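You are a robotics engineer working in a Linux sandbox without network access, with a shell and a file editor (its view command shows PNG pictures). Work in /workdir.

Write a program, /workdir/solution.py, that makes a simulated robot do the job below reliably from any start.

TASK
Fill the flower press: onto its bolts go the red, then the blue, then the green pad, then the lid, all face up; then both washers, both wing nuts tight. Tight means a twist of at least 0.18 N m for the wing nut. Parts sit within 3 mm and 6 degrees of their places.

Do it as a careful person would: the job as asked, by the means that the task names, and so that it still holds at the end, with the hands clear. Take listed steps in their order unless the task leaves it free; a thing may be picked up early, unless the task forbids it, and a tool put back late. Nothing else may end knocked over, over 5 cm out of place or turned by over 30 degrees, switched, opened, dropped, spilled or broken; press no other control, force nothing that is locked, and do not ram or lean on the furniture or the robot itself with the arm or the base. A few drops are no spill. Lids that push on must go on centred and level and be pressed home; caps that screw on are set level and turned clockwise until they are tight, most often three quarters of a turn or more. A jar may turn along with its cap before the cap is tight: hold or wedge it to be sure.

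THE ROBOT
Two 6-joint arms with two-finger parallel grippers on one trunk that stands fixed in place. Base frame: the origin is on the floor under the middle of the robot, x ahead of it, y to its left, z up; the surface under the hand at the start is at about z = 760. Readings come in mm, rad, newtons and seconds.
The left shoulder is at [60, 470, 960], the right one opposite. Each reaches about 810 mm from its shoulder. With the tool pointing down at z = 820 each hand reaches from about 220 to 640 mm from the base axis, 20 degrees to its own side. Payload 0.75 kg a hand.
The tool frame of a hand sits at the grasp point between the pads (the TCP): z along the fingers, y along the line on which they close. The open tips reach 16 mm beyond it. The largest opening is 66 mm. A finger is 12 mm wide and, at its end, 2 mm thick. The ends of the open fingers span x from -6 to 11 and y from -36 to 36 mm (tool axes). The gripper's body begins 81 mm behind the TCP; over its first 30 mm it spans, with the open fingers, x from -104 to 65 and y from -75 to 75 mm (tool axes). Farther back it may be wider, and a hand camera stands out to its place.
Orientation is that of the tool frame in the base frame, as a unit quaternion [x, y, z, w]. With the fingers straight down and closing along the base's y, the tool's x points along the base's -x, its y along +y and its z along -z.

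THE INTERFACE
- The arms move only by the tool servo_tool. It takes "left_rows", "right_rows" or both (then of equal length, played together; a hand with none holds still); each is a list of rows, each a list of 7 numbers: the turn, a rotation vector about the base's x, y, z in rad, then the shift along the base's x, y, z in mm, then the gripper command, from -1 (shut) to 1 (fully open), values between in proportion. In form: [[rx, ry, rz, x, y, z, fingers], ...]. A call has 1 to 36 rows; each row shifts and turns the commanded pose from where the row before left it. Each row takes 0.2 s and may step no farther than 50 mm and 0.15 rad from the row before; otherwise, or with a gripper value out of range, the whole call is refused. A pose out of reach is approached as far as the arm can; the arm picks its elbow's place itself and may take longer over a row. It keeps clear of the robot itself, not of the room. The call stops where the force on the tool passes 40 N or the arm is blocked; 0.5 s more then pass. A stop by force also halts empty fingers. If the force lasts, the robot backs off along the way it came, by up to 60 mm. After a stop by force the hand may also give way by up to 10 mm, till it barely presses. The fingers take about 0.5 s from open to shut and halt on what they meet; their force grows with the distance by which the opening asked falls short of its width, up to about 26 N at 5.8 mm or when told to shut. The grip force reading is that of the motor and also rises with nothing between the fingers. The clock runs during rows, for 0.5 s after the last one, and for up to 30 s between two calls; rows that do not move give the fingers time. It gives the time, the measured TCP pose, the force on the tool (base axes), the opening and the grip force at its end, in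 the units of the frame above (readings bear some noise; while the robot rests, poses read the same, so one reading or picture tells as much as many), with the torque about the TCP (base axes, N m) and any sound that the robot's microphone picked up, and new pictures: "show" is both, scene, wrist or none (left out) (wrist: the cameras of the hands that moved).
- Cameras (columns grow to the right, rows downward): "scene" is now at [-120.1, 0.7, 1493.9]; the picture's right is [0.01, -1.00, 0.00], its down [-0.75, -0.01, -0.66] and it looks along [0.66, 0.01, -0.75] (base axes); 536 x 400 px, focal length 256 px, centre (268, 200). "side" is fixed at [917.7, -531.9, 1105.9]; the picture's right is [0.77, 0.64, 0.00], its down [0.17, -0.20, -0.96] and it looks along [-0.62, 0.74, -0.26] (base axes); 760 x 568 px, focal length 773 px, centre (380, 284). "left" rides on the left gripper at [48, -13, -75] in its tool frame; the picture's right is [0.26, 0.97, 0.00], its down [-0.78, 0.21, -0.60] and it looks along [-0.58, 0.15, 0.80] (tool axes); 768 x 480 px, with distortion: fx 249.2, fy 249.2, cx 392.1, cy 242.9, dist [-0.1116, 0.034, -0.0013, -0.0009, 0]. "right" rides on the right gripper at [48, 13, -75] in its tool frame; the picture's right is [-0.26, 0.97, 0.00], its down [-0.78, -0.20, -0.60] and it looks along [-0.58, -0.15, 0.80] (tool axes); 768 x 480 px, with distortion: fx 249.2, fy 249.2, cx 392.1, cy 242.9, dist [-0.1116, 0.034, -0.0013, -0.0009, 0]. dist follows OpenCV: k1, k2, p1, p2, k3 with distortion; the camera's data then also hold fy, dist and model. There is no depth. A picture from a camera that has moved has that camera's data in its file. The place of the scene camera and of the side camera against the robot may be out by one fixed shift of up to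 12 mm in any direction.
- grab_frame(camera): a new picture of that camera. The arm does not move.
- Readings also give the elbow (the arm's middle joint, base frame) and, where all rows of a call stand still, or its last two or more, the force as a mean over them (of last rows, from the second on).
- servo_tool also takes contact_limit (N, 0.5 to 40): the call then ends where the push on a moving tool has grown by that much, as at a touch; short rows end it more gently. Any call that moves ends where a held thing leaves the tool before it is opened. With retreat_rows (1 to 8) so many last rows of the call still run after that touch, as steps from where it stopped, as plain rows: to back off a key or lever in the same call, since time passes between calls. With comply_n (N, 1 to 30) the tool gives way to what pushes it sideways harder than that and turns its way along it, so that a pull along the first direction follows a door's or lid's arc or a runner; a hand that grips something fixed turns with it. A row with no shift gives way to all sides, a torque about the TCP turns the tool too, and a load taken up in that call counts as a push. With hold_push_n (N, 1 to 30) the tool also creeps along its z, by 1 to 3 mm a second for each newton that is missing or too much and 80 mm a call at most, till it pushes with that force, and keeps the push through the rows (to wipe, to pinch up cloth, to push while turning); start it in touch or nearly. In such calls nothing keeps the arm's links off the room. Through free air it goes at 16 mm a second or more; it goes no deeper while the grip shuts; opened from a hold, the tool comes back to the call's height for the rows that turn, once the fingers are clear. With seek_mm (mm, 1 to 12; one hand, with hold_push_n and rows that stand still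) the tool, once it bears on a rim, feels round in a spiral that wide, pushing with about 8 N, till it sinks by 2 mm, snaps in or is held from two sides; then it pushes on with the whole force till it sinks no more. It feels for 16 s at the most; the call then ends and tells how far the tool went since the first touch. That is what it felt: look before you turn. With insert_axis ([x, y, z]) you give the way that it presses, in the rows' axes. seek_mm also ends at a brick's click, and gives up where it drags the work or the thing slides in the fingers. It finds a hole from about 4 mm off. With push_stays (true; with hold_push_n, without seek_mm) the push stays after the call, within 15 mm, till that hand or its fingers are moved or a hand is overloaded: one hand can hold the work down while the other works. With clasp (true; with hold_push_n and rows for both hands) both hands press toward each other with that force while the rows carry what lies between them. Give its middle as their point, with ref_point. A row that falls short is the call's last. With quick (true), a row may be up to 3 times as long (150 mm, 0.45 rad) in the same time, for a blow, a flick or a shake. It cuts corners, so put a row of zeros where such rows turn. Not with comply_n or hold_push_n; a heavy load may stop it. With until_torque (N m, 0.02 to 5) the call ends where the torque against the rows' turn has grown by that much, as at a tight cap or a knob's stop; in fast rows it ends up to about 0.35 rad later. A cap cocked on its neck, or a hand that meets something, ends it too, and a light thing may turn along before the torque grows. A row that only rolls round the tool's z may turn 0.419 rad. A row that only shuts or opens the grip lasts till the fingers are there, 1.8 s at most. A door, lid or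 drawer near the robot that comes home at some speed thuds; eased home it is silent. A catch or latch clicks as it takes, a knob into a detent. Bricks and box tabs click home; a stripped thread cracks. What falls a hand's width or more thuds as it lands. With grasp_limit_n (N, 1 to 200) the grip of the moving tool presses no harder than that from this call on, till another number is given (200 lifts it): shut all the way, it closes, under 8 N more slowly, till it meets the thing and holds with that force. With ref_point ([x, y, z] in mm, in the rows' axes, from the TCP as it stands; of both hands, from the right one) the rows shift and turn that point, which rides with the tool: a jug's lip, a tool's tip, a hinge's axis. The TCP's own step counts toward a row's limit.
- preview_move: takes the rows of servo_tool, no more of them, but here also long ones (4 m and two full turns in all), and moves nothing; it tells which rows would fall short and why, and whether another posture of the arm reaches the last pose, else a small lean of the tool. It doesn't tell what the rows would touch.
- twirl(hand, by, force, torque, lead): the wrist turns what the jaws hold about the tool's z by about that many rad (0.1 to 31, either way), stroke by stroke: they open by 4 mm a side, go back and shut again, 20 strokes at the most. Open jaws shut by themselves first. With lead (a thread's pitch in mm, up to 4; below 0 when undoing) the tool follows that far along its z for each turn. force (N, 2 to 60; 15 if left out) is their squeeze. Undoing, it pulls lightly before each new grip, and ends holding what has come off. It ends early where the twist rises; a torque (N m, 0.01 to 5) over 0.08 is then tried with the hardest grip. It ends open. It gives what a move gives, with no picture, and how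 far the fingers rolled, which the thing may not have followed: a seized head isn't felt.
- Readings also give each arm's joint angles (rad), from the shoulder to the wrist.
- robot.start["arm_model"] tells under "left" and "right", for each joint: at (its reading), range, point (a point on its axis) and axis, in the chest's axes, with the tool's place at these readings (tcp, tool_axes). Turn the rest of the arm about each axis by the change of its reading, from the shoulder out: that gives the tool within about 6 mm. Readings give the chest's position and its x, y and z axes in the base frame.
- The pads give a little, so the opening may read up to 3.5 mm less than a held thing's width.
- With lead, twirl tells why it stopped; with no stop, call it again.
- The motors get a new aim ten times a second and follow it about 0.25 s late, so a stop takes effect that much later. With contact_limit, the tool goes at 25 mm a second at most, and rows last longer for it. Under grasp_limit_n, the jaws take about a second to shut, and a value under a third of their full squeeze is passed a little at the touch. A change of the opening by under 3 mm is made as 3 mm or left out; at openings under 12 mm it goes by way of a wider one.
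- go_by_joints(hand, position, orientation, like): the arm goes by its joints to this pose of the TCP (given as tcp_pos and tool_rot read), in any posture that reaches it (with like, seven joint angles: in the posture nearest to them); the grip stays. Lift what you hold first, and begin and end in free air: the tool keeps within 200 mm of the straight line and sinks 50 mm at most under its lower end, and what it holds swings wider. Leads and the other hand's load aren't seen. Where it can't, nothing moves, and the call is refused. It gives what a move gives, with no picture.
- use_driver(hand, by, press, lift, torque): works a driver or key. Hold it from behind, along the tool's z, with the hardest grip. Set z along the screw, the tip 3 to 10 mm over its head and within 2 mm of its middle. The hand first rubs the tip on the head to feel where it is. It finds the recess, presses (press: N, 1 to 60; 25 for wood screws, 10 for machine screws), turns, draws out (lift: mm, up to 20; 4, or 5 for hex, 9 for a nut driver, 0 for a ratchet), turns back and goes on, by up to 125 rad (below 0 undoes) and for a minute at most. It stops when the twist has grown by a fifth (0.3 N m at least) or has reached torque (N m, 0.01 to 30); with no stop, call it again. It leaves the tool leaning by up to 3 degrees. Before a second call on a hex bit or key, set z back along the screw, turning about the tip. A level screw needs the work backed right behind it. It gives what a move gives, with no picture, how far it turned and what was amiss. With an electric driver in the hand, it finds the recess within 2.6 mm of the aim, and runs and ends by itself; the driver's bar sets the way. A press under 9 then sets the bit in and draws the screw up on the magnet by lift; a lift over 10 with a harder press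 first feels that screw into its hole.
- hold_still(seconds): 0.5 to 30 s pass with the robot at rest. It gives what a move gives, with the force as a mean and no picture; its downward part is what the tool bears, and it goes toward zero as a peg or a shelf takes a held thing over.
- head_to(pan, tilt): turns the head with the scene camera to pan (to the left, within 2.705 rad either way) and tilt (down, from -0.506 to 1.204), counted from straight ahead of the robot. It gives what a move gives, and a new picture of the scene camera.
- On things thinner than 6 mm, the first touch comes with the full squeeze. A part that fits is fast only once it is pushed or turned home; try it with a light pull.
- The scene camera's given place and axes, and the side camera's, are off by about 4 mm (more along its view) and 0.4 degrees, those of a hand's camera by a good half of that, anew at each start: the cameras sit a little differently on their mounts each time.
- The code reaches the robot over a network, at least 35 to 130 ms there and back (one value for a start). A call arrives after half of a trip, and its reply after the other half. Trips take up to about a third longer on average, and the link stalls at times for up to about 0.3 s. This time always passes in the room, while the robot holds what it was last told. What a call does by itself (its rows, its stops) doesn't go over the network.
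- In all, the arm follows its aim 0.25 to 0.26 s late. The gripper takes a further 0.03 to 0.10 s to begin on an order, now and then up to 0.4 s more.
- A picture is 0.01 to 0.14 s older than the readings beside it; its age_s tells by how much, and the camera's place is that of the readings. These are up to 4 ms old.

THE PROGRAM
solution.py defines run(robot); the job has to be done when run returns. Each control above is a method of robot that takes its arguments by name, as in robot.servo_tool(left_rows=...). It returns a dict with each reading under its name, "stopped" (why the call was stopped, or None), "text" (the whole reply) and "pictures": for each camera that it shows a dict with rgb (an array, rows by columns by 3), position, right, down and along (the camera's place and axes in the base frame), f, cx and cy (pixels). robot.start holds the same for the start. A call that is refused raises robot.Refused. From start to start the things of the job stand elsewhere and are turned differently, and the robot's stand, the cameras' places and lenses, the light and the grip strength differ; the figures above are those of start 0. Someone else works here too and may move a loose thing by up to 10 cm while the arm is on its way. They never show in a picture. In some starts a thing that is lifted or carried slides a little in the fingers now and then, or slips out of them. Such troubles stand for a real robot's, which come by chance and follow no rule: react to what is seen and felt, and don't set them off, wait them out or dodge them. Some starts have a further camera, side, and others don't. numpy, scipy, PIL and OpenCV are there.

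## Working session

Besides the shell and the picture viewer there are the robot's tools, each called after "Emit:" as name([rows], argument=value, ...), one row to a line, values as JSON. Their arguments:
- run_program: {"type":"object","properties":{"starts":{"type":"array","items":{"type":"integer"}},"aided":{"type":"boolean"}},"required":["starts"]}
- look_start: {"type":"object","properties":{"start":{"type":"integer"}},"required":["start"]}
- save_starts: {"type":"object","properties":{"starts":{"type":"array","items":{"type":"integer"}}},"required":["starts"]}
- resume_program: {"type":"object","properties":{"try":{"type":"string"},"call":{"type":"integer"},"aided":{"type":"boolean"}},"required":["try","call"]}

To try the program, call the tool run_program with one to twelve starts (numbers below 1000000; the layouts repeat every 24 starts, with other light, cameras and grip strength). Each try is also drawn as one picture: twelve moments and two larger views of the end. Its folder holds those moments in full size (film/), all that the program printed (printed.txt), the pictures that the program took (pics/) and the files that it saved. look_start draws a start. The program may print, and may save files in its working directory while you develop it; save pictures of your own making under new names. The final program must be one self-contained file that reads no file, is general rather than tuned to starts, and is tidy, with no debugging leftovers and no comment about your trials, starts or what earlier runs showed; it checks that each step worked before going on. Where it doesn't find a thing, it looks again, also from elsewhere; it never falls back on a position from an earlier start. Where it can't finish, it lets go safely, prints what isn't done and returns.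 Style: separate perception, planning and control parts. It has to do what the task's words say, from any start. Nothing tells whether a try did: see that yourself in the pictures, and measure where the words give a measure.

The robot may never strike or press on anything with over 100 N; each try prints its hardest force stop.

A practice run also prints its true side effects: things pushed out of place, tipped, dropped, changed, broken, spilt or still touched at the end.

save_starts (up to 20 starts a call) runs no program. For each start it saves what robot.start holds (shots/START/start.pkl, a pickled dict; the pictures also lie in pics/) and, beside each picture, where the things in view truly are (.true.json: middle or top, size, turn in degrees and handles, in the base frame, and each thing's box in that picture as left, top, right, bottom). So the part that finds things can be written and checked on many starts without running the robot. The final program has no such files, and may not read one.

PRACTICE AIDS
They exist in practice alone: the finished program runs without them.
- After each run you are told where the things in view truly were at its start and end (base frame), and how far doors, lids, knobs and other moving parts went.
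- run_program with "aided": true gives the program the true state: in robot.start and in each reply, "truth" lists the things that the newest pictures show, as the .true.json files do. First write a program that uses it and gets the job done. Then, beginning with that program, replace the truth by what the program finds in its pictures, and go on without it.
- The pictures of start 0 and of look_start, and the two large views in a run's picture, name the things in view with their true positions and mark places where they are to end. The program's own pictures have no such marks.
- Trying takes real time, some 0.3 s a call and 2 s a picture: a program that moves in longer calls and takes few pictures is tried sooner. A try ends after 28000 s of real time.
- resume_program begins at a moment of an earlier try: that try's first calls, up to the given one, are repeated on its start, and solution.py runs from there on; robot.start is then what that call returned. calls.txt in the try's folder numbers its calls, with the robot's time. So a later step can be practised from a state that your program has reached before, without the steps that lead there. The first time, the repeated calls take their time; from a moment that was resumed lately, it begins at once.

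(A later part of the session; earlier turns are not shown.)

View /workdir/viz/a.png

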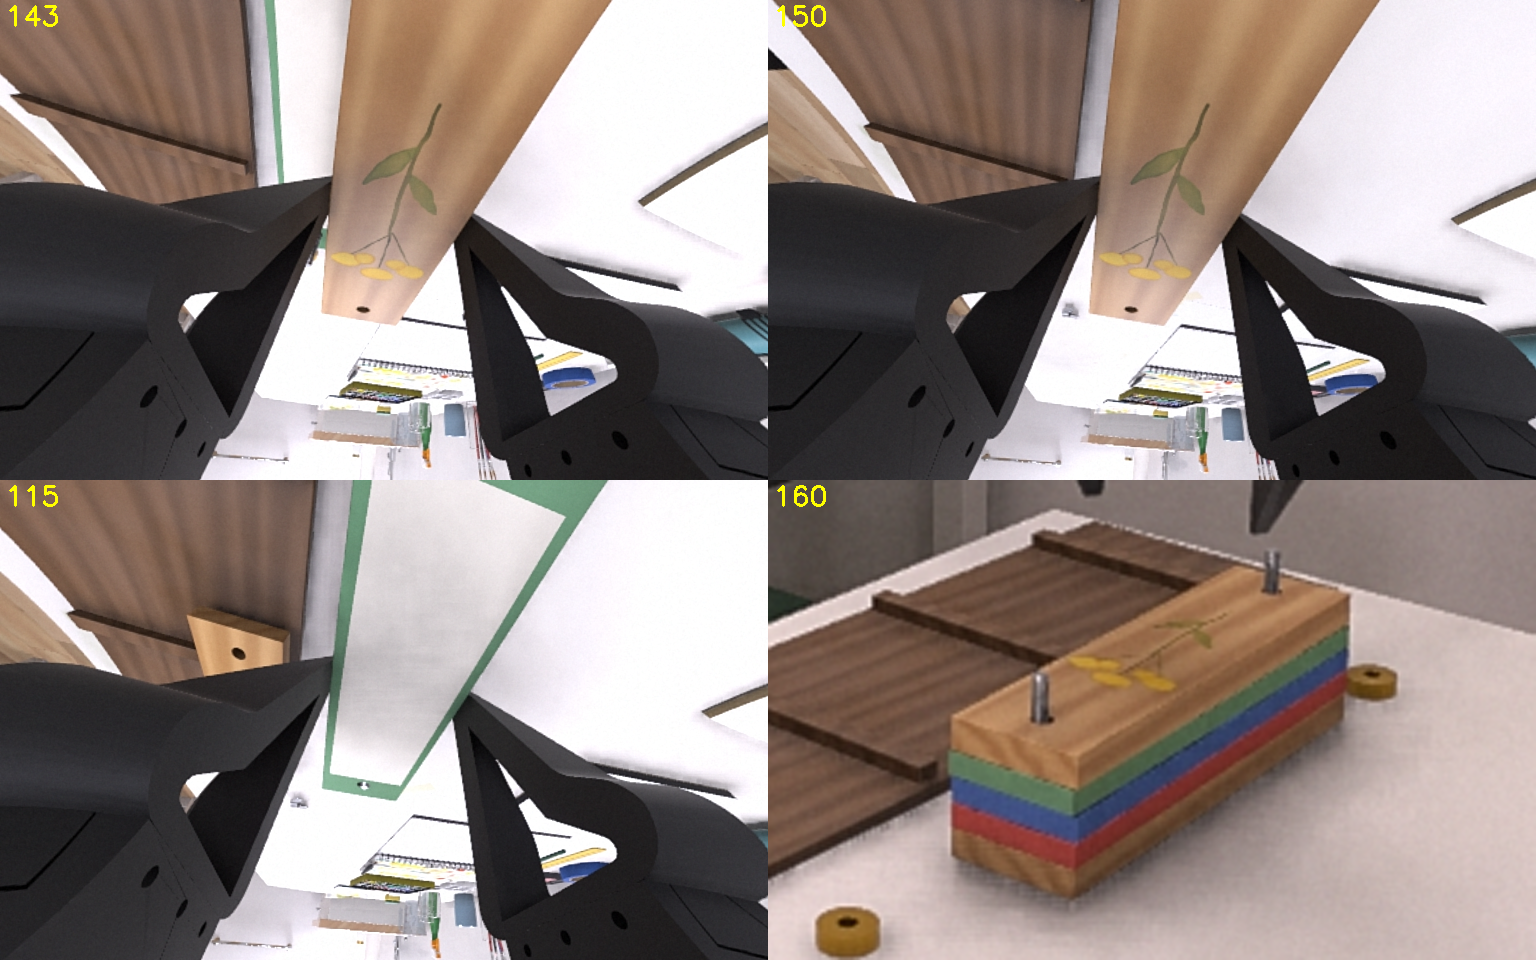

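```bash
cd /workdir; ls . src dev runs; wc -l src/*.py dev/*.py; cat src/00_head.py src/10_geometry.py src/15_kinematics.py
```

```text
.:
dev
pics
runs
shots
solution.py
src
start0
viz

dev:
ba0.py
ba1.py
core0.py
em.py
exp_base.py
kin.py
logwrap.py
mkexp.sh
montage.py
ov.py
rl.py
sag.py
sag2.py
sag3.py
sh.py

runs:
003_start0
004_start0
005_start0
006_start0
006_start1
006_start2
006_start3
007_start0
008_start0
009_start0

src:
00_head.py
10_geometry.py
15_kinematics.py
20_shapes.py
50_control.py
   12 src/00_head.py
   82 src/10_geometry.py
   71 src/15_kinematics.py
  166 src/20_shapes.py
  162 src/50_control.py
   35 dev/ba0.py
   57 dev/ba1.py
   52 dev/core0.py
   20 dev/em.py
   31 dev/exp_base.py
   32 dev/kin.py
   16 dev/logwrap.py
   16 dev/montage.py
   16 dev/ov.py
   21 dev/rl.py
   17 dev/sag.py
   24 dev/sag2.py
   28 dev/sag3.py
    9 dev/sh.py
  867 total
"""Fill the flower press: three pads, the lid, two washers and two tight wing nuts.

Parts of this file: geometry, perception, planning, control and the job's steps.
Lengths are in mm and angles in rad; poses are 4 x 4 matrices in the robot's base frame.
"""
import itertools

import cv2
import numpy as np
from scipy import ndimage
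from scipy.spatial.transform import Rotation


# ======================================================================================
# Geometry
# ======================================================================================

DEG = np.pi / 180
X_AXIS, Y_AXIS, UP = np.eye(3)


def unit(v):
    v = np.asarray(v, float)
    return v / np.maximum(np.linalg.norm(v, axis=-1, keepdims=True), 1e-12)


def wrap(angle, period=2 * np.pi):
    return (angle + period / 2) % period - period / 2


def skew(v):
    return np.array([[0, -v[2], v[1]], [v[2], 0, -v[0]], [-v[1], v[0], 0]], float)


def turn(rotvec):
    return cv2.Rodrigues(np.asarray(rotvec, float))[0]


def rotvec_of(matrix):
    w = np.array([matrix[2, 1] - matrix[1, 2], matrix[0, 2] - matrix[2, 0], matrix[1, 0] - matrix[0, 1]]) / 2
    sine, cosine = np.linalg.norm(w), (np.trace(matrix) - 1) / 2
    if cosine < -0.9:
        return Rotation.from_matrix(matrix).as_rotvec()
    return w * (np.arctan2(sine, cosine) / sine if sine > 1e-9 else 1.0)


def pose(position=(0, 0, 0), rotation=None):
    T = np.eye(4)
    T[:3, 3] = position
    if rotation is not None:
        T[:3, :3] = rotation
    return T


def level_pose(x, y, z, yaw):
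    return pose((x, y, z), turn(UP * yaw))


def invert(T):
    return pose(-T[:3, :3].T @ T[:3, 3], T[:3, :3].T)


def apply(T, points):
    return np.asarray(points, float) @ T[:3, :3].T + T[:3, 3]


def shifted(T, by):
    return pose(T[:3, 3] + by, T[:3, :3])


def yaw_of(T):
    return np.arctan2(T[1, 0], T[0, 0])


def angle_between(a, b):
    return float(np.arccos(np.clip(unit(a) @ unit(b), -1, 1)))


def nudged(T, step):
    """T shifted by step[:3] and turned about its own origin by step[3:], both in base axes."""
    return pose(T[:3, 3] + step[:3], turn(step[3:]) @ T[:3, :3])


def step_between(A, B):
    """The step that nudges A onto B."""
    return np.concatenate([B[:3, 3] - A[:3, 3], rotvec_of(B[:3, :3] @ A[:3, :3].T)])


def carried_step(lever):
    """Matrix that maps a body's step at one point to its step at a point `lever` away."""
    M = np.eye(6)
    M[:3, 3:] = -skew(lever)
    return M


JOINTS = [0, 1, 3, 4, 5, 6]         # the entries of a seven-angle reading that move


class Kinematics:
    """One arm. Joint angles are as read; `offsets` and the shift `stand` turn read poses into true ones."""

    def __init__(self, start, side):
        model, chest = start["arm_model"][side], np.array(start["chest position"])
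        self.limits = np.array(model["range"])[JOINTS]
        self.offsets, self.stand = np.zeros(6), np.zeros(3)
        self._set_home(unit(np.array(model["axis"])[JOINTS]), np.array(model["point"])[JOINTS] + chest,
                       pose(model["tcp"] + chest, Rotation.from_matrix(np.array(model["tool_axes"]).T).as_matrix()))
        self._set_home(*self._chain(-np.array(model["at"])[JOINTS]))
        self.shoulder, elbow, wrist = self._points[[1, 2, 4]]
        self._links = elbow - self.shoulder, wrist - elbow
        self._wrist_in_tool = apply(invert(self._home), wrist)

    def _set_home(self, axes, points, tool):
        self._axes, self._points, self._home = axes, points, tool

    def _chain(self, q):
        R, t, axes, points = np.eye(3), np.zeros(3), np.empty((6, 3)), np.empty((6, 3))
        for i in range(6):
            axes[i], points[i] = R @ self._axes[i], R @ self._points[i] + t
            R = R @ turn(self._axes[i] * q[i])
            t = points[i] - R @ self._points[i]
        return axes, points, pose(t, R) @ self._home

    def read_tool(self, q):
        return self._chain(q)[2]

    def tool(self, q):
        return shifted(self._chain(q + self.offsets)[2], self.stand)

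    def skeleton(self, q):
        """Shoulder, elbow and wrist, and the tool's pose."""
        _, points, tool = self._chain(q + self.offsets)
        return points[[1, 2, 4]] + self.stand, shifted(tool, self.stand)

    def jacobian(self, q, point):
        axes, points, _ = self._chain(q + self.offsets)
        return np.vstack([np.cross(axes, point - self.stand - points).T, axes.T])

    def solve(self, tool, margin=0.06):
        """Joint angles for a true tool pose (elbow up, wrist bent down), or None."""
        a = self._axes
        wrist = apply(tool, self._wrist_in_tool) - self.stand - self.shoulder
        ahead = unit(np.cross(a[1], UP))
        upper, fore = (np.linalg.norm(link) for link in self._links)
        upper_rise, fore_rise = (np.arctan2(link[2], link @ ahead) for link in self._links)
        cosine = (wrist @ wrist - upper ** 2 - fore ** 2) / (2 * upper * fore)
        if not -0.95 < cosine < np.cos(0.3):
            return None
        bend = np.arccos(cosine)
        rise = np.arctan2(wrist[2], np.hypot(*wrist[:2])) + np.arctan2(fore * np.sin(bend), upper + fore * cosine)
        q = np.zeros(6)
        q[0] = wrap(np.arctan2(wrist[1], wrist[0]) - np.arctan2(ahead[1], ahead[0])) * np.sign(a[0, 2])
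        q[1] = upper_rise - rise
        q[2] = wrap(bend - upper_rise + fore_rise)
        rest = (turn(a[0] * q[0]) @ turn(a[1] * q[1]) @ turn(a[2] * q[2])).T @ tool[:3, :3] @ self._home[:3, :3].T
        frame = np.array([a[3], a[4], np.cross(a[3], a[4])])
        rest = frame @ rest @ frame.T
        q[3] = np.arctan2(rest[1, 0], -rest[2, 0])
        q[4] = np.arccos(np.clip(rest[0, 0], -1, 1))
        q[5] = np.arctan2(rest[0, 1], rest[0, 2]) * np.sign(a[5] @ a[3])
        q -= self.offsets
        if q[4] < 0.22 or abs(q[3]) > 2.3 or (q < self.limits[:, 0] + margin).any() or (q > self.limits[:, 1] - margin).any():
            return None
        return q
```

```bash
cd /workdir; cat src/20_shapes.py src/50_control.py
```

```text
# ======================================================================================
# Perception 1: the shapes of the parts (origin in the middle of the underside, z up)
# ======================================================================================

TABLE_Z = 760.0
RACK_Z = 773.0                      # top of the drying board's battens
SLAB_LENGTH, SLAB_WIDTH = 180.0, 50.0
PAD_HEIGHT, LID_HEIGHT, BASE_HEIGHT = 9.0, 12.0, 13.0
PAPER_LENGTH, PAPER_WIDTH = 132.0, 42.0
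BOLT_X, BOLT_RADIUS, BOLT_TOP = 74.0, 3.0, 69.0
HOLE_RADIUS = 4.0
WASHER_RADIUS, WASHER_HEIGHT, WASHER_BORE = 10.0, 7.0, 3.3
HUB_RADIUS, HUB_HEIGHT, HUB_BORE = 6.5, 9.0, 3.0

# What an edge is expected to look like from its inner to its outer side.
ANY, DARK_INSIDE, BRIGHT_INSIDE = 0, 1, -1


class Outline:
    """Sample points on the visible edges of a shape."""

    FIELDS = ("point", "tangent", "outward", "polarity", "weight", "part")

    def __init__(self):
        self._pieces = []

    def add(self, point, tangent, outward, polarity, weight, part):
        n = len(point)
        self._pieces.append((point, np.broadcast_to(tangent, (n, 3)), np.broadcast_to(outward, (n, 3)),
                             np.full(n, polarity), np.full(n, float(weight)), np.full(n, part, dtype="U8")))

    def line(self, a, b, spacing, outward, polarity, weight, part):
        a, b = np.asarray(a, float), np.asarray(b, float)
        n = max(1, round(np.linalg.norm(b - a) / spacing))
        self.add(a + (b - a) * ((np.arange(n) + 0.5) / n)[:, None], unit(b - a), outward, polarity, weight, part)

    def circle(self, centre, radius, n, polarity, weight, part, keep=None):
        a = (np.arange(n) + 0.5) * 2 * np.pi / n
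        radial = np.stack([np.cos(a), np.sin(a), 0 * a], 1)
        if keep is not None:
            radial = radial[keep(radial)]
        self.add(np.asarray(centre) + radius * radial, np.cross(UP, radial), radial, polarity, weight, part)

    def cylinder_sides(self, eye, centre, radius, low, high, spacing, weight, part):
        toward = (eye - centre) * [1, 1, 0]
        distance = np.linalg.norm(toward)
        if distance < 1.5 * radius or high - low < 0.5:
            return
        for side in (-1, 1):
            radial = turn(UP * side * np.arccos(radius / distance)) @ (toward / distance)
            foot = centre + radius * radial
            self.line(foot + UP * low, foot + UP * high, spacing, radial, ANY, weight, part)

    def box(self, eye, low, high, spacing=4.0):
        corners = np.array([[1, 1, 0], [-1, 1, 0], [-1, -1, 0], [1, -1, 0]]) * [SLAB_LENGTH / 2, SLAB_WIDTH / 2, 0]
        normals = np.array([Y_AXIS, -X_AXIS, -Y_AXIS, X_AXIS])
        facing = np.einsum("ij,ij->i", normals, eye - corners) > 0
        for i in range(4):
            a, b = corners[i], corners[(i + 1) % 4]
            if eye[2] > high or facing[i]:
                self.line(a + UP * high, b + UP * high, spacing, normals[i], ANY, 0.5 if facing[i] else 1.0,
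                          "crease" if facing[i] else "top")
            if facing[i]:
                self.line(a + UP * low, b + UP * low, spacing, -UP, ANY, 0.5, "foot")
            if facing[i] != facing[i - 1]:
                self.line(a + UP * low, a + UP * high, spacing, normals[i] + normals[i - 1], ANY, 0.5, "corner")

    def done(self):
        for name, column in zip(self.FIELDS, zip(*self._pieces)):
            setattr(self, name, np.concatenate(column))
        return self

    def select(self, keep):
        for name in self.FIELDS:
            setattr(self, name, getattr(self, name)[keep])
        return self


def box_hides(eye, points, low, high):
    """For each point: does the sight line from the eye pass through the box before it gets there?"""
    ray = points - eye
    ray = np.where(np.abs(ray) < 1e-9, 1e-9, ray)
    a, b = (np.asarray(low) - eye) / ray, (np.asarray(high) - eye) / ray
    enter, leave = np.minimum(a, b).max(1), np.maximum(a, b).min(1)
    return (enter < leave) & (leave > 0) & (enter < 1 - 1.0 / np.linalg.norm(ray, axis=1))


def cylinder_hides(eye, points, radius, low, high):
    ray = points - eye
    ray = np.where(np.abs(ray) < 1e-9, 1e-9, ray)
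    a, b, c = (ray[:, :2] ** 2).sum(1), ray[:, :2] @ eye[:2], eye[:2] @ eye[:2] - radius ** 2
    root = np.sqrt(np.maximum(b * b - a * c, 0))
    z0, z1 = (low - eye[2]) / ray[:, 2], (high - eye[2]) / ray[:, 2]
    enter = np.maximum((-b - root) / a, np.minimum(z0, z1))
    leave = np.minimum((-b + root) / a, np.maximum(z0, z1))
    return (enter < leave) & (leave > 0) & (enter < 1)


class Slab:
    """A pad (with a paper window) or the lid."""

    def __init__(self, height, paper):
        self.height, self.paper = height, paper

    def outline(self, eye):
        out = Outline()
        out.box(eye, 0, self.height)
        if eye[2] > self.height:
            for x in (-BOLT_X, BOLT_X):
                out.circle((x, 0, self.height), HOLE_RADIUS, 16, DARK_INSIDE, 1.5, "hole")
            if self.paper:
                add_paper(out, self.height)
        return out.done()

    def hides(self, eye, points):
        half = np.array([SLAB_LENGTH, SLAB_WIDTH, 0]) / 2 + 1
        return box_hides(eye, points, -half, half + UP * self.height)


def add_paper(out, height):
    corners = np.array([[1, 1], [-1, 1], [-1, -1], [1, -1]]) * [PAPER_LENGTH / 2, PAPER_WIDTH / 2]
    for i, normal in enumerate((Y_AXIS, -X_AXIS, -Y_AXIS, X_AXIS)):
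        out.line([*corners[i], height], [*corners[(i + 1) % 4], height], 4.0, normal, BRIGHT_INSIDE, 1.0, "paper")


class Press:
    """The base with its two bolts and what is stacked on it."""

    def __init__(self):
        self.height, self.paper = BASE_HEIGHT, False
        self.covered = {-1: 0.0, 1: 0.0}        # height of washer and nut on each bolt

    def outline(self, eye):
        out = Outline()
        out.box(eye, 0, self.height)
        if self.paper:
            add_paper(out, self.height)
        for end, covered in self.covered.items():
            foot = X_AXIS * end * BOLT_X
            if covered <= WASHER_HEIGHT:
                out.cylinder_sides(eye, foot, BOLT_RADIUS, self.height + covered + 2, BOLT_TOP - 1, 2.5, 1.0, "bolt")
                out.circle(foot + UP * (BOLT_TOP - 0.3), BOLT_RADIUS - 0.3, 10, ANY, 1.0, "tip",
                           lambda radial: radial @ (eye - foot) < 0)
        return out.done()

    def hides(self, eye, points):
        half = np.array([SLAB_LENGTH, SLAB_WIDTH, 0]) / 2
        return box_hides(eye, points, -half, half + UP * (self.height - 0.5))


class Washer:
    height = WASHER_HEIGHT

    def outline(self, eye):
        out = Outline()
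        out.circle(UP * self.height, WASHER_RADIUS, 36, ANY, 1.0, "top", lambda radial: radial @ eye < WASHER_RADIUS)
        out.circle(UP * self.height, WASHER_RADIUS, 36, ANY, 0.4, "crease", lambda radial: radial @ eye > WASHER_RADIUS)
        out.circle(UP * 0, WASHER_RADIUS, 36, ANY, 1.0, "foot", lambda radial: radial @ eye > WASHER_RADIUS)
        out.circle(UP * self.height, WASHER_BORE, 14, ANY, 0.7, "hole")
        out.cylinder_sides(eye, UP * 0, WASHER_RADIUS, 0, self.height, 2.0, 1.0, "side")
        return out.done()

    def hides(self, eye, points):
        return cylinder_hides(eye, points, WASHER_RADIUS + 0.5, 0.5, self.height)


# ======================================================================================
# Control
# ======================================================================================

FULL_OPENING = 66.0
MAX_ROWS = 36


class JointLag:
    """Learns how far each soft joint stays off its command: sag under gravity, and friction."""

    def __init__(self):
        # Per joint: constant part, part per gravity lever, half width of the friction band.
        self.terms = np.array([[0, 0, 3], [-7, 6.7, 6], [5, 0, 5], [0, 6, 3], [1, 5, 3.5], [0, 0, 3]]) * 1e-3
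        spread = np.array([[2, 0, 1], [6, 2, 1.5], [6, 2, 2], [2, 3, 1], [2, 3, 1], [2, 0, 1]]) * 1e-3
        self.cov = np.array([np.diag(s ** 2) for s in spread])

    @staticmethod
    def _features(lever, direction):
        loaded = 1 + np.array([0, 0.5, 0, 0, 0, 0]) * np.abs(lever)
        return np.stack([np.ones(6), lever, -direction * loaded], 1)

    def predict(self, lever, direction):
        return (self._features(lever, direction) * self.terms).sum(1)

    def learn(self, lever, direction, lag, travel):
        self.cov[:, 0, 0] += (0.0004 + min(0.01 * travel, 0.003)) ** 2
        for j, f in enumerate(self._features(lever, direction)):
            if direction[j]:
                gain = self.cov[j] @ f / (f @ self.cov[j] @ f + 0.002 ** 2)
                self.terms[j] += gain * np.clip(lag[j] - f @ self.terms[j], -0.015, 0.015)
                self.cov[j] -= np.outer(gain, f @ self.cov[j])
        self.terms[:, 2] = np.maximum(self.terms[:, 2], 0.001)


class Arm:
    """Moves one arm along joint paths, making up for sag and friction."""

    JUMP = np.array([1.0, 2.2, 2.2, 1.5, 1.5, 1.5]) * 1e-3      # scatter of a joint once it is moved at all

    def __init__(self, robot, side, on_reply):
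        self.robot, self.side, self.on_reply = robot, side, on_reply
        self.kin = Kinematics(robot.start, side)
        self.lag = JointLag()
        self.fingers = FULL_OPENING
        self.read(robot.start)
        self.aim = self.q.copy()
        self.aim_known = False
        self.stopped = None

    def read(self, reply):
        """Merge the coarse joint readings with the finer reading of the tool."""
        q = np.array(reply[self.side + "_joint angles"])[JOINTS]
        read = pose(reply[self.side + "_tcp_pos"], Rotation.from_quat(reply[self.side + "_tool_rot"]).as_matrix())
        weight = 1 / np.array([0.17, 0.17, 0.17, 0.0008, 0.0008, 0.0008])
        J = self.kin.jacobian(q, self.kin.tool(q)[:3, 3]) * weight[:, None]
        error = step_between(self.kin.read_tool(q), read) * weight
        self.q = q + np.linalg.solve(J.T @ J + np.eye(6) / 0.0006 ** 2, J.T @ error)
        self.opening = reply[self.side + "_opening"]
        self.force = np.array(reply[self.side + "_force"])
        self.torque = np.array(reply[self.side + "_wrist_torque"])

    @property
    def tool(self):
        return self.kin.tool(self.q)

    def _lever(self, q):
        return -self.kin.jacobian(q, apply(self.kin.tool(q), (0, 0, -110)))[2] / 100

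    def command_for(self, q, direction=np.zeros(6)):
        return q - self.lag.predict(self._lever(q), direction)

    def reset_aim(self, q=None):
        """Give the arm an absolute aim, so that later steps start from a known command."""
        aim = self.command_for(self.q if q is None else q)
        T = self.kin.read_tool(aim)
        self.on_reply(self.robot.go_by_joints(
            hand=self.side, position=T[:3, 3].tolist(), like=np.insert(aim, 2, 0).tolist(),
            orientation=Rotation.from_matrix(T[:3, :3]).as_quat().tolist()))
        self.aim, self.aim_known = aim, True

    def send(self, aims, fingers=None, **options):
        """Command one row per aim. Returns False if the robot stopped the call."""
        fingers = np.broadcast_to(self.fingers if fingers is None else fingers, len(aims))
        poses = [self.kin.read_tool(q) for q in [self.aim, *aims]]
        rows = [np.roll(step_between(a, b), 3).tolist() + [float(np.clip(2 * f / FULL_OPENING - 1, -1, 1))]
                for a, b, f in zip(poses, poses[1:], fingers)]
        for first in range(0, len(rows), MAX_ROWS):
            chunk = rows[first:first + MAX_ROWS]
            reply = self.robot.servo_tool(**{self.side + "_rows": chunk}, **options)
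            self.on_reply(reply)
            self.fingers, self.stopped = fingers[first + len(chunk) - 1], reply["stopped"]
            if self.stopped:
                self.aim, self.aim_known = self.command_for(self.q), False
                return False
        self.aim = aims[-1]
        return True

    def follow(self, path, learn=True, rest=True):
        """Go through one joint vector per row, then centre the command in the friction band."""
        direction, mark, aims = np.zeros(6), self.q.copy(), []
        for q in path:
            moved = np.abs(q - mark) > 0.0004
            direction, mark = np.where(moved, np.sign(q - mark), direction), np.where(moved, q, mark)
            aims.append(self.command_for(q, direction))
        travel = np.abs(path[-1] - self.q).max()
        if not self.send(aims + ([aims[-1], aims[-1], self.command_for(path[-1])] if rest else [])):
            return False
        if learn:
            self.lag.learn(self._lever(self.q), direction, self.q - aims[-1], travel)
        return True

    def glide(self, waypoints, speed=150.0, **options):
        """Ease through joint waypoints at up to `speed` mm a second."""
        qs = np.array([self.q, *waypoints])
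        tools = [self.kin.tool(q) for q in qs]
        steps = np.array([step_between(a, b) for a, b in zip(tools, tools[1:])])
        lengths = np.maximum.reduce([np.linalg.norm(steps[:, :3], axis=1), 260 * np.linalg.norm(steps[:, 3:], axis=1),
                                     np.abs(np.diff(qs, axis=0) * [500, 400, 300, 230, 230, 230]).max(1)])
        along = np.concatenate([[0], np.cumsum(lengths + 1e-6)])
        share = [1.0]
        while max(share) * along[-1] > 0.2 * speed:
            n = len(share) + 1
            share = np.minimum(np.minimum(np.arange(1, n + 1), np.arange(n, 0, -1)), 4) ** 1.5
            share = share / share.sum()
        path = np.stack([np.interp(np.cumsum(share) * along[-1], along, qs[:, j]) for j in range(6)], 1)
        return self.follow(list(path), **options)

    def correction(self, target, point, tolerance):
        """Joints that bring `point` of the tool nearest to its target, leaving alone those that gain too little."""
        at = self.tool @ pose(point)
        error = step_between(at, target @ pose(point)) / tolerance
        J = self.kin.jacobian(self.q, at[:3, 3]) / np.asarray(tolerance)[:, None]
        scatter = (J ** 2).sum(0) * self.JUMP ** 2
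        best, least = np.zeros(6), error @ error
        for used in itertools.product((0.0, 1.0), repeat=6):
            A = J * used
            change = np.linalg.solve(A.T @ A + np.eye(6) / 0.3 ** 2, A.T @ error)
            cost = np.sum((A @ change - error) ** 2) + scatter @ used
            if cost < least:
                best, least = change, cost
        return self.q + best

    def miss(self, target, point=(0, 0, 0)):
        return step_between(self.tool @ pose(point), target @ pose(point))

    def settle(self, target, point=(0, 0, 0), tolerance=(0.7, 0.7, 1.0, 0.015, 0.015, 0.015), tries=6):
        """Correct until `point` of the tool is within tolerance of where the target pose puts it."""
        for _ in range(tries):
            if (np.abs(self.miss(target, point)) < tolerance).all():
                return True
            q = self.correction(target, point, tolerance)
            if np.array_equal(q, self.q) or not self.glide([q], speed=40):
                break
        return bool((np.abs(self.miss(target, point)) < tolerance).all())

    def set_fingers(self, opening, rows=4, **options):
        """Open or shut evenly over the rows."""
        begin = min(self.fingers, self.opening) if opening < self.opening else max(self.fingers, self.opening - 6)
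        return self.send([self.aim] * (rows + 1), np.append(np.linspace(begin, opening, rows + 1)[1:], opening), **options)
```

```bash
cd /workdir; cat dev/exp_base.py dev/mkexp.sh dev/logwrap.py dev/rl.py dev/sh.py dev/ov.py; tail -n 70 solution.py
```

```text
def hand(az,tilt=0,roll=0):
    return turn(UP*az*DEG)@turn(-Y_AXIS*tilt*DEG)@np.diag([-1.,1,-1])@turn(UP*roll*DEG)
class X:
    def __init__(s,robot,sync=('left','right')):
        np.set_printoptions(precision=1,suppress=True,linewidth=200)
        s.r=_Log(robot); s.A={}
        for h in('left','right'): s.A[h]=Arm(s.r,h,s.rep)
        s.L,s.R=s.A['left'],s.A['right']
        s.L.kin.offsets=np.array([1.7,-0.7,3.9,1.3,28.5,-26.1])*1e-3; s.R.kin.offsets=np.array([-4.6,-6.8,4.4,31.3,16.1,22.1])*1e-3; s.L.kin.stand=np.array([6.6,.5,.3]); s.R.kin.stand=np.array([4.8,-3,-.7])
        for h in sync: s.A[h].reset_aim()
    def rep(s,r):
        for a in s.A.values(): a.read(r)
        if r['stopped']: print('STOP',r['stopped'])
        for l in r['text'].split('\n'):
            if 'sound' in l or 'hear' in l: print(l)
    def line(s,a,T,speed=120,settle=True,pt=(0,0,10),**kw):
        T0=a.tool; st=step_between(T0,T); n=int(max(np.linalg.norm(st[:3])/8,np.linalg.norm(st[3:])/0.05))+1
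        qs=[a.kin.solve(nudged(T0,st*f)) for f in np.linspace(0,1,n+1)[1:]]
        assert qs[-1] is not None,('unreachable',T)
        a.glide([q for q in qs if q is not None],speed,**kw)
        if settle:
            m0=a.miss(T,pt); n0=s.r.n; ok=a.settle(T,pt,(.4,.4,.8,.012,.012,.005)); ok or print('  move',T[:3,3],'first',m0*[1,1,1,1e3,1e3,1e3],'after',s.r.n-n0,a.miss(T,pt)*[1,1,1,1e3,1e3,1e3])
    def jmove(s,a,T):
        q=a.kin.solve(T); assert q is not None,('unreachable',T); a.glide(np.linspace(a.q,q,12)[1:])
    def snap(s,cam,*names):
        s.r.grab_frame(camera=cam); print('snap',s.r.n-1,cam,[(t['name'][-8:],t['centre'],t['yaw'],t['tilt']) for t in s.r.truth if any(n in t['name'] for n in names)])
    def tr(s,name,near=(0,0,0)):
        t=s.true(name,near); return t['centre'],t['yaw'],t['tilt']
    def true(s,name,near=(0,0,0)):
        return min([t for t in s.r.truth if name in t['name']],key=lambda t:np.linalg.norm(np.array(t['centre'])-near))
#!/bin/bash
cd /workdir; cat src/00_head.py src/10_geometry.py src/15_kinematics.py src/50_control.py dev/logwrap.py dev/exp_base.py - > solution.py

import pickle as _pk, cv2 as _cv
class _Log:
    def __init__(s, robot):
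        s._r=robot; s.Refused=robot.Refused; s.start=robot.start; s._f=open('log.pkl','wb'); s.n=0; s.truth=robot.start.get('truth')
        s._put('start',{},robot.start)
    def _put(s,name,kw,r):
        d=dict(r); d.pop('text',None)
        if 'truth' in r: s.truth=r['truth']
        d['pictures']={c:{**{k:v for k,v in p.items() if k!='rgb'},'png':_cv.imencode('.png',p['rgb'],[_cv.IMWRITE_PNG_COMPRESSION,1])[1]} for c,p in r.get('pictures',{}).items()}
        _pk.dump((name,kw,d),s._f); s._f.flush(); s.n+=1
    def __getattr__(s,name):
        f=getattr(s._r,name)
        def g(**kw):
            r=f(**kw); s._put(name,kw,r); return r
        return g
import pickle,cv2,numpy as np,glob
def load(run,rgb=True):
    p=glob.glob(f'/workdir/runs/{run}*/log.pkl')[0]
    out=[]
    with open(p,'rb') as f:
        while True:
            try: out.append(pickle.load(f))
            except Exception: break
    if rgb:
        for n,kw,d in out:
            for p in d['pictures'].values(): dec(p)
    return out
def dec(p):
    if 'rgb' not in p: p['rgb']=cv2.imdecode(p['png'],1)
    return p
def save(name,rgb): cv2.imwrite('/workdir/viz/'+name,np.ascontiguousarray(rgb[...,::-1]))
def tile(ims,n):
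    h=max(i.shape[0] for i in ims);w=max(i.shape[1] for i in ims)
    o=np.zeros((h*((len(ims)+n-1)//n),w*n,3),np.uint8)
    for k,i in enumerate(ims): o[k//n*h:k//n*h+i.shape[0],k%n*w:k%n*w+i.shape[1]]=i
    return o
import sys; sys.path.insert(0,'/workdir/dev')
from rl import *
L=load(sys.argv[1],False); ims=[]
for a in sys.argv[2:]:
    i,*c=a.split(','); im=dec(list(L[int(i)][2]['pictures'].values())[-1])['rgb']
    if c:
        x,y,w=map(int,c); h=w*480//768; im=cv2.resize(cv2.getRectSubPix(im,(w,h),(x+.5,y+.5)),(768,480),interpolation=cv2.INTER_CUBIC)
    im=im[:480].copy(); cv2.putText(im,i,(5,25),0,0.9,(255,255,0),2); ims.append(im)
save('a.png',tile(ims,2))
exec(open('/workdir/dev/core0.py').read()); exec(open('/workdir/src/15_kinematics.py').read()); exec(open('/workdir/src/50_control.py').read())
OFF={'left':np.array([1.7,-0.7,3.9,1.3,28.5,-26.1])*1e-3,'right':np.array([-4.6,-6.8,4.4,31.3,16.1,22.1])*1e-3}
ST={'left':np.array([6.6,.5,.3]),'right':np.array([4.8,-3,-.7])}
MT={'left':nudged(pose((47.7,-12.65,-75),turn([-.5438,-.4185,1.2638])),np.array([-.4,-.7,3.2,.0069,.0014,.0004])),'right':nudged(pose((47.7,12.65,-75),turn([-.4482,-.5822,1.7592])),np.array([-.4,-1.1,-.8,-.0015,.0031,.0004]))}
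class Fake:
    def __init__(s,d): s.start=d
def camera(L,i,h):
    a=Arm(Fake(L[0][2]),h,None); a.kin.offsets=OFF[h]; a.kin.stand=ST[h]
    k=i
    while h+'_tcp_pos' not in L[k][2]: k-=1
    a.read(L[k][2]); d=dict(L[k][2]); d['pictures']=L[i][2]['pictures']; dec(d['pictures'][h])
    return View(d,h),a.tool,a.tool@MT[h]
def dots(im,v,C,X,col,k=1,o=(0,0)):
    Xc=apply(invert(C),X); 
    for u in v.project(Xc[Xc[:,2]>10]): 
        if abs(u).max()<3000: cv2.circle(im,tuple((((u-o+.5)*k-.5)*16).round().astype(int).tolist()),12,col,-1,cv2.LINE_AA,4)

import pickle as _pk, cv2 as _cv
class _Log:
    def __init__(s, robot):
        s._r=robot; s.Refused=robot.Refused; s.start=robot.start; s._f=open('log.pkl','wb'); s.n=0; s.truth=robot.start.get('truth')
        s._put('start',{},robot.start)
    def _put(s,name,kw,r):
        d=dict(r); d.pop('text',None)
        if 'truth' in r: s.truth=r['truth']
        d['pictures']={c:{**{k:v for k,v in p.items() if k!='rgb'},'png':_cv.imencode('.png',p['rgb'],[_cv.IMWRITE_PNG_COMPRESSION,1])[1]} for c,p in r.get('pictures',{}).items()}
        _pk.dump((name,kw,d),s._f); s._f.flush(); s.n+=1
    def __getattr__(s,name):
        f=getattr(s._r,name)
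        def g(**kw):
            r=f(**kw); s._put(name,kw,r); return r
        return g

def hand(az,tilt=0,roll=0):
    return turn(UP*az*DEG)@turn(-Y_AXIS*tilt*DEG)@np.diag([-1.,1,-1])@turn(UP*roll*DEG)
class X:
    def __init__(s,robot,sync=('left','right')):
        np.set_printoptions(precision=1,suppress=True,linewidth=200)
        s.r=_Log(robot); s.A={}
        for h in('left','right'): s.A[h]=Arm(s.r,h,s.rep)
        s.L,s.R=s.A['left'],s.A['right']
        s.L.kin.offsets=np.array([1.7,-0.7,3.9,1.3,28.5,-26.1])*1e-3; s.R.kin.offsets=np.array([-4.6,-6.8,4.4,31.3,16.1,22.1])*1e-3; s.L.kin.stand=np.array([6.6,.5,.3]); s.R.kin.stand=np.array([4.8,-3,-.7])
        for h in sync: s.A[h].reset_aim()
    def rep(s,r):
        for a in s.A.values(): a.read(r)
        if r['stopped']: print('STOP',r['stopped'])
        for l in r['text'].split('\n'):
            if 'sound' in l or 'hear' in l: print(l)
    def line(s,a,T,speed=120,settle=True,pt=(0,0,10),**kw):
        T0=a.tool; st=step_between(T0,T); n=int(max(np.linalg.norm(st[:3])/8,np.linalg.norm(st[3:])/0.05))+1
        qs=[a.kin.solve(nudged(T0,st*f)) for f in np.linspace(0,1,n+1)[1:]]
        assert qs[-1] is not None,('unreachable',T)
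        a.glide([q for q in qs if q is not None],speed,**kw)
        if settle:
            m0=a.miss(T,pt); n0=s.r.n; ok=a.settle(T,pt,(.4,.4,.8,.012,.012,.005)); ok or print('  move',T[:3,3],'first',m0*[1,1,1,1e3,1e3,1e3],'after',s.r.n-n0,a.miss(T,pt)*[1,1,1,1e3,1e3,1e3])
    def jmove(s,a,T):
        q=a.kin.solve(T); assert q is not None,('unreachable',T); a.glide(np.linspace(a.q,q,12)[1:])
    def snap(s,cam,*names):
        s.r.grab_frame(camera=cam); print('snap',s.r.n-1,cam,[(t['name'][-8:],t['centre'],t['yaw'],t['tilt']) for t in s.r.truth if any(n in t['name'] for n in names)])
    def tr(s,name,near=(0,0,0)):
        t=s.true(name,near); return t['centre'],t['yaw'],t['tilt']
    def true(s,name,near=(0,0,0)):
        return min([t for t in s.r.truth if name in t['name']],key=lambda t:np.linalg.norm(np.array(t['centre'])-near))
def run(robot):
    x=X(robot); L=x.L
    x.jmove(x.R,pose((300,-300,1000),hand(30)))
    B=level_pose(498.62,78.16,760,-87.88*DEG); z=773
    for name,P,h,offs in (('poppy',level_pose(334.15,-28.17,773,-91.85*DEG),9,[(0,1.2)]),('cornfl',level_pose(419.12,183.21,773,-91.88*DEG),9,[(0,2.0),(0,0)]),('blotter',level_pose(341.1,185.76,773,-91.87*DEG),9,[(0,3),(2,0),(0,0)]),('lid',level_pose(412.16,-30.73,773,-91.87*DEG),12,[(0,0)])):
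        R=hand(0,12); G=pose(np.array([0,0,2.5])-16*R[:,2],R)
        x.jmove(L,shifted(P@G,UP*90)); x.line(L,shifted(P@G,UP*15)); x.snap('left',name)
        x.line(L,P@G,40); L.set_fingers(0,8); print(name,L.opening,x.tr(name))
        x.line(L,shifted(P@G,UP*75),settle=False); x.snap('left',name)
        x.line(L,B@pose((0,40,80))@G);x.snap('left',name)
        for o in offs:
            x.line(L,B@pose((*o,74))@G,60); x.snap('left',name,'base')
            for zz in (70,66,62,58):
                T=B@pose((*o,zz))@G
                L.glide([L.correction(T,(0,0,10),(.4,.4,.8,.012,.012,.005))],20,learn=False); print(o,zz,L.miss(T)*[1,1,1,1e3,1e3,1e3],x.tr(name),x.tr('base'))
            x.snap('left',name,'base')
            if x.true(name)['tilt']<2 and x.true(name)['foot_top_z'][0]<823: break
            x.line(L,B@pose((*o,80))@G,60)
        x.line(L,B@pose((0,0,z-760+1))@G,30,settle=False,learn=False); print(x.tr(name))
        L.set_fingers(66); x.line(L,B@pose((0,0,100))@G,settle=False); x.snap('left',name,'base'); z+=h
        t=x.true('base')
        if np.linalg.norm(np.array(t['centre'][:2])-B[:2,3])>0.9: B=level_pose(*t['centre'][:2],760,t['yaw']*DEG)
    x.snap('side')
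```

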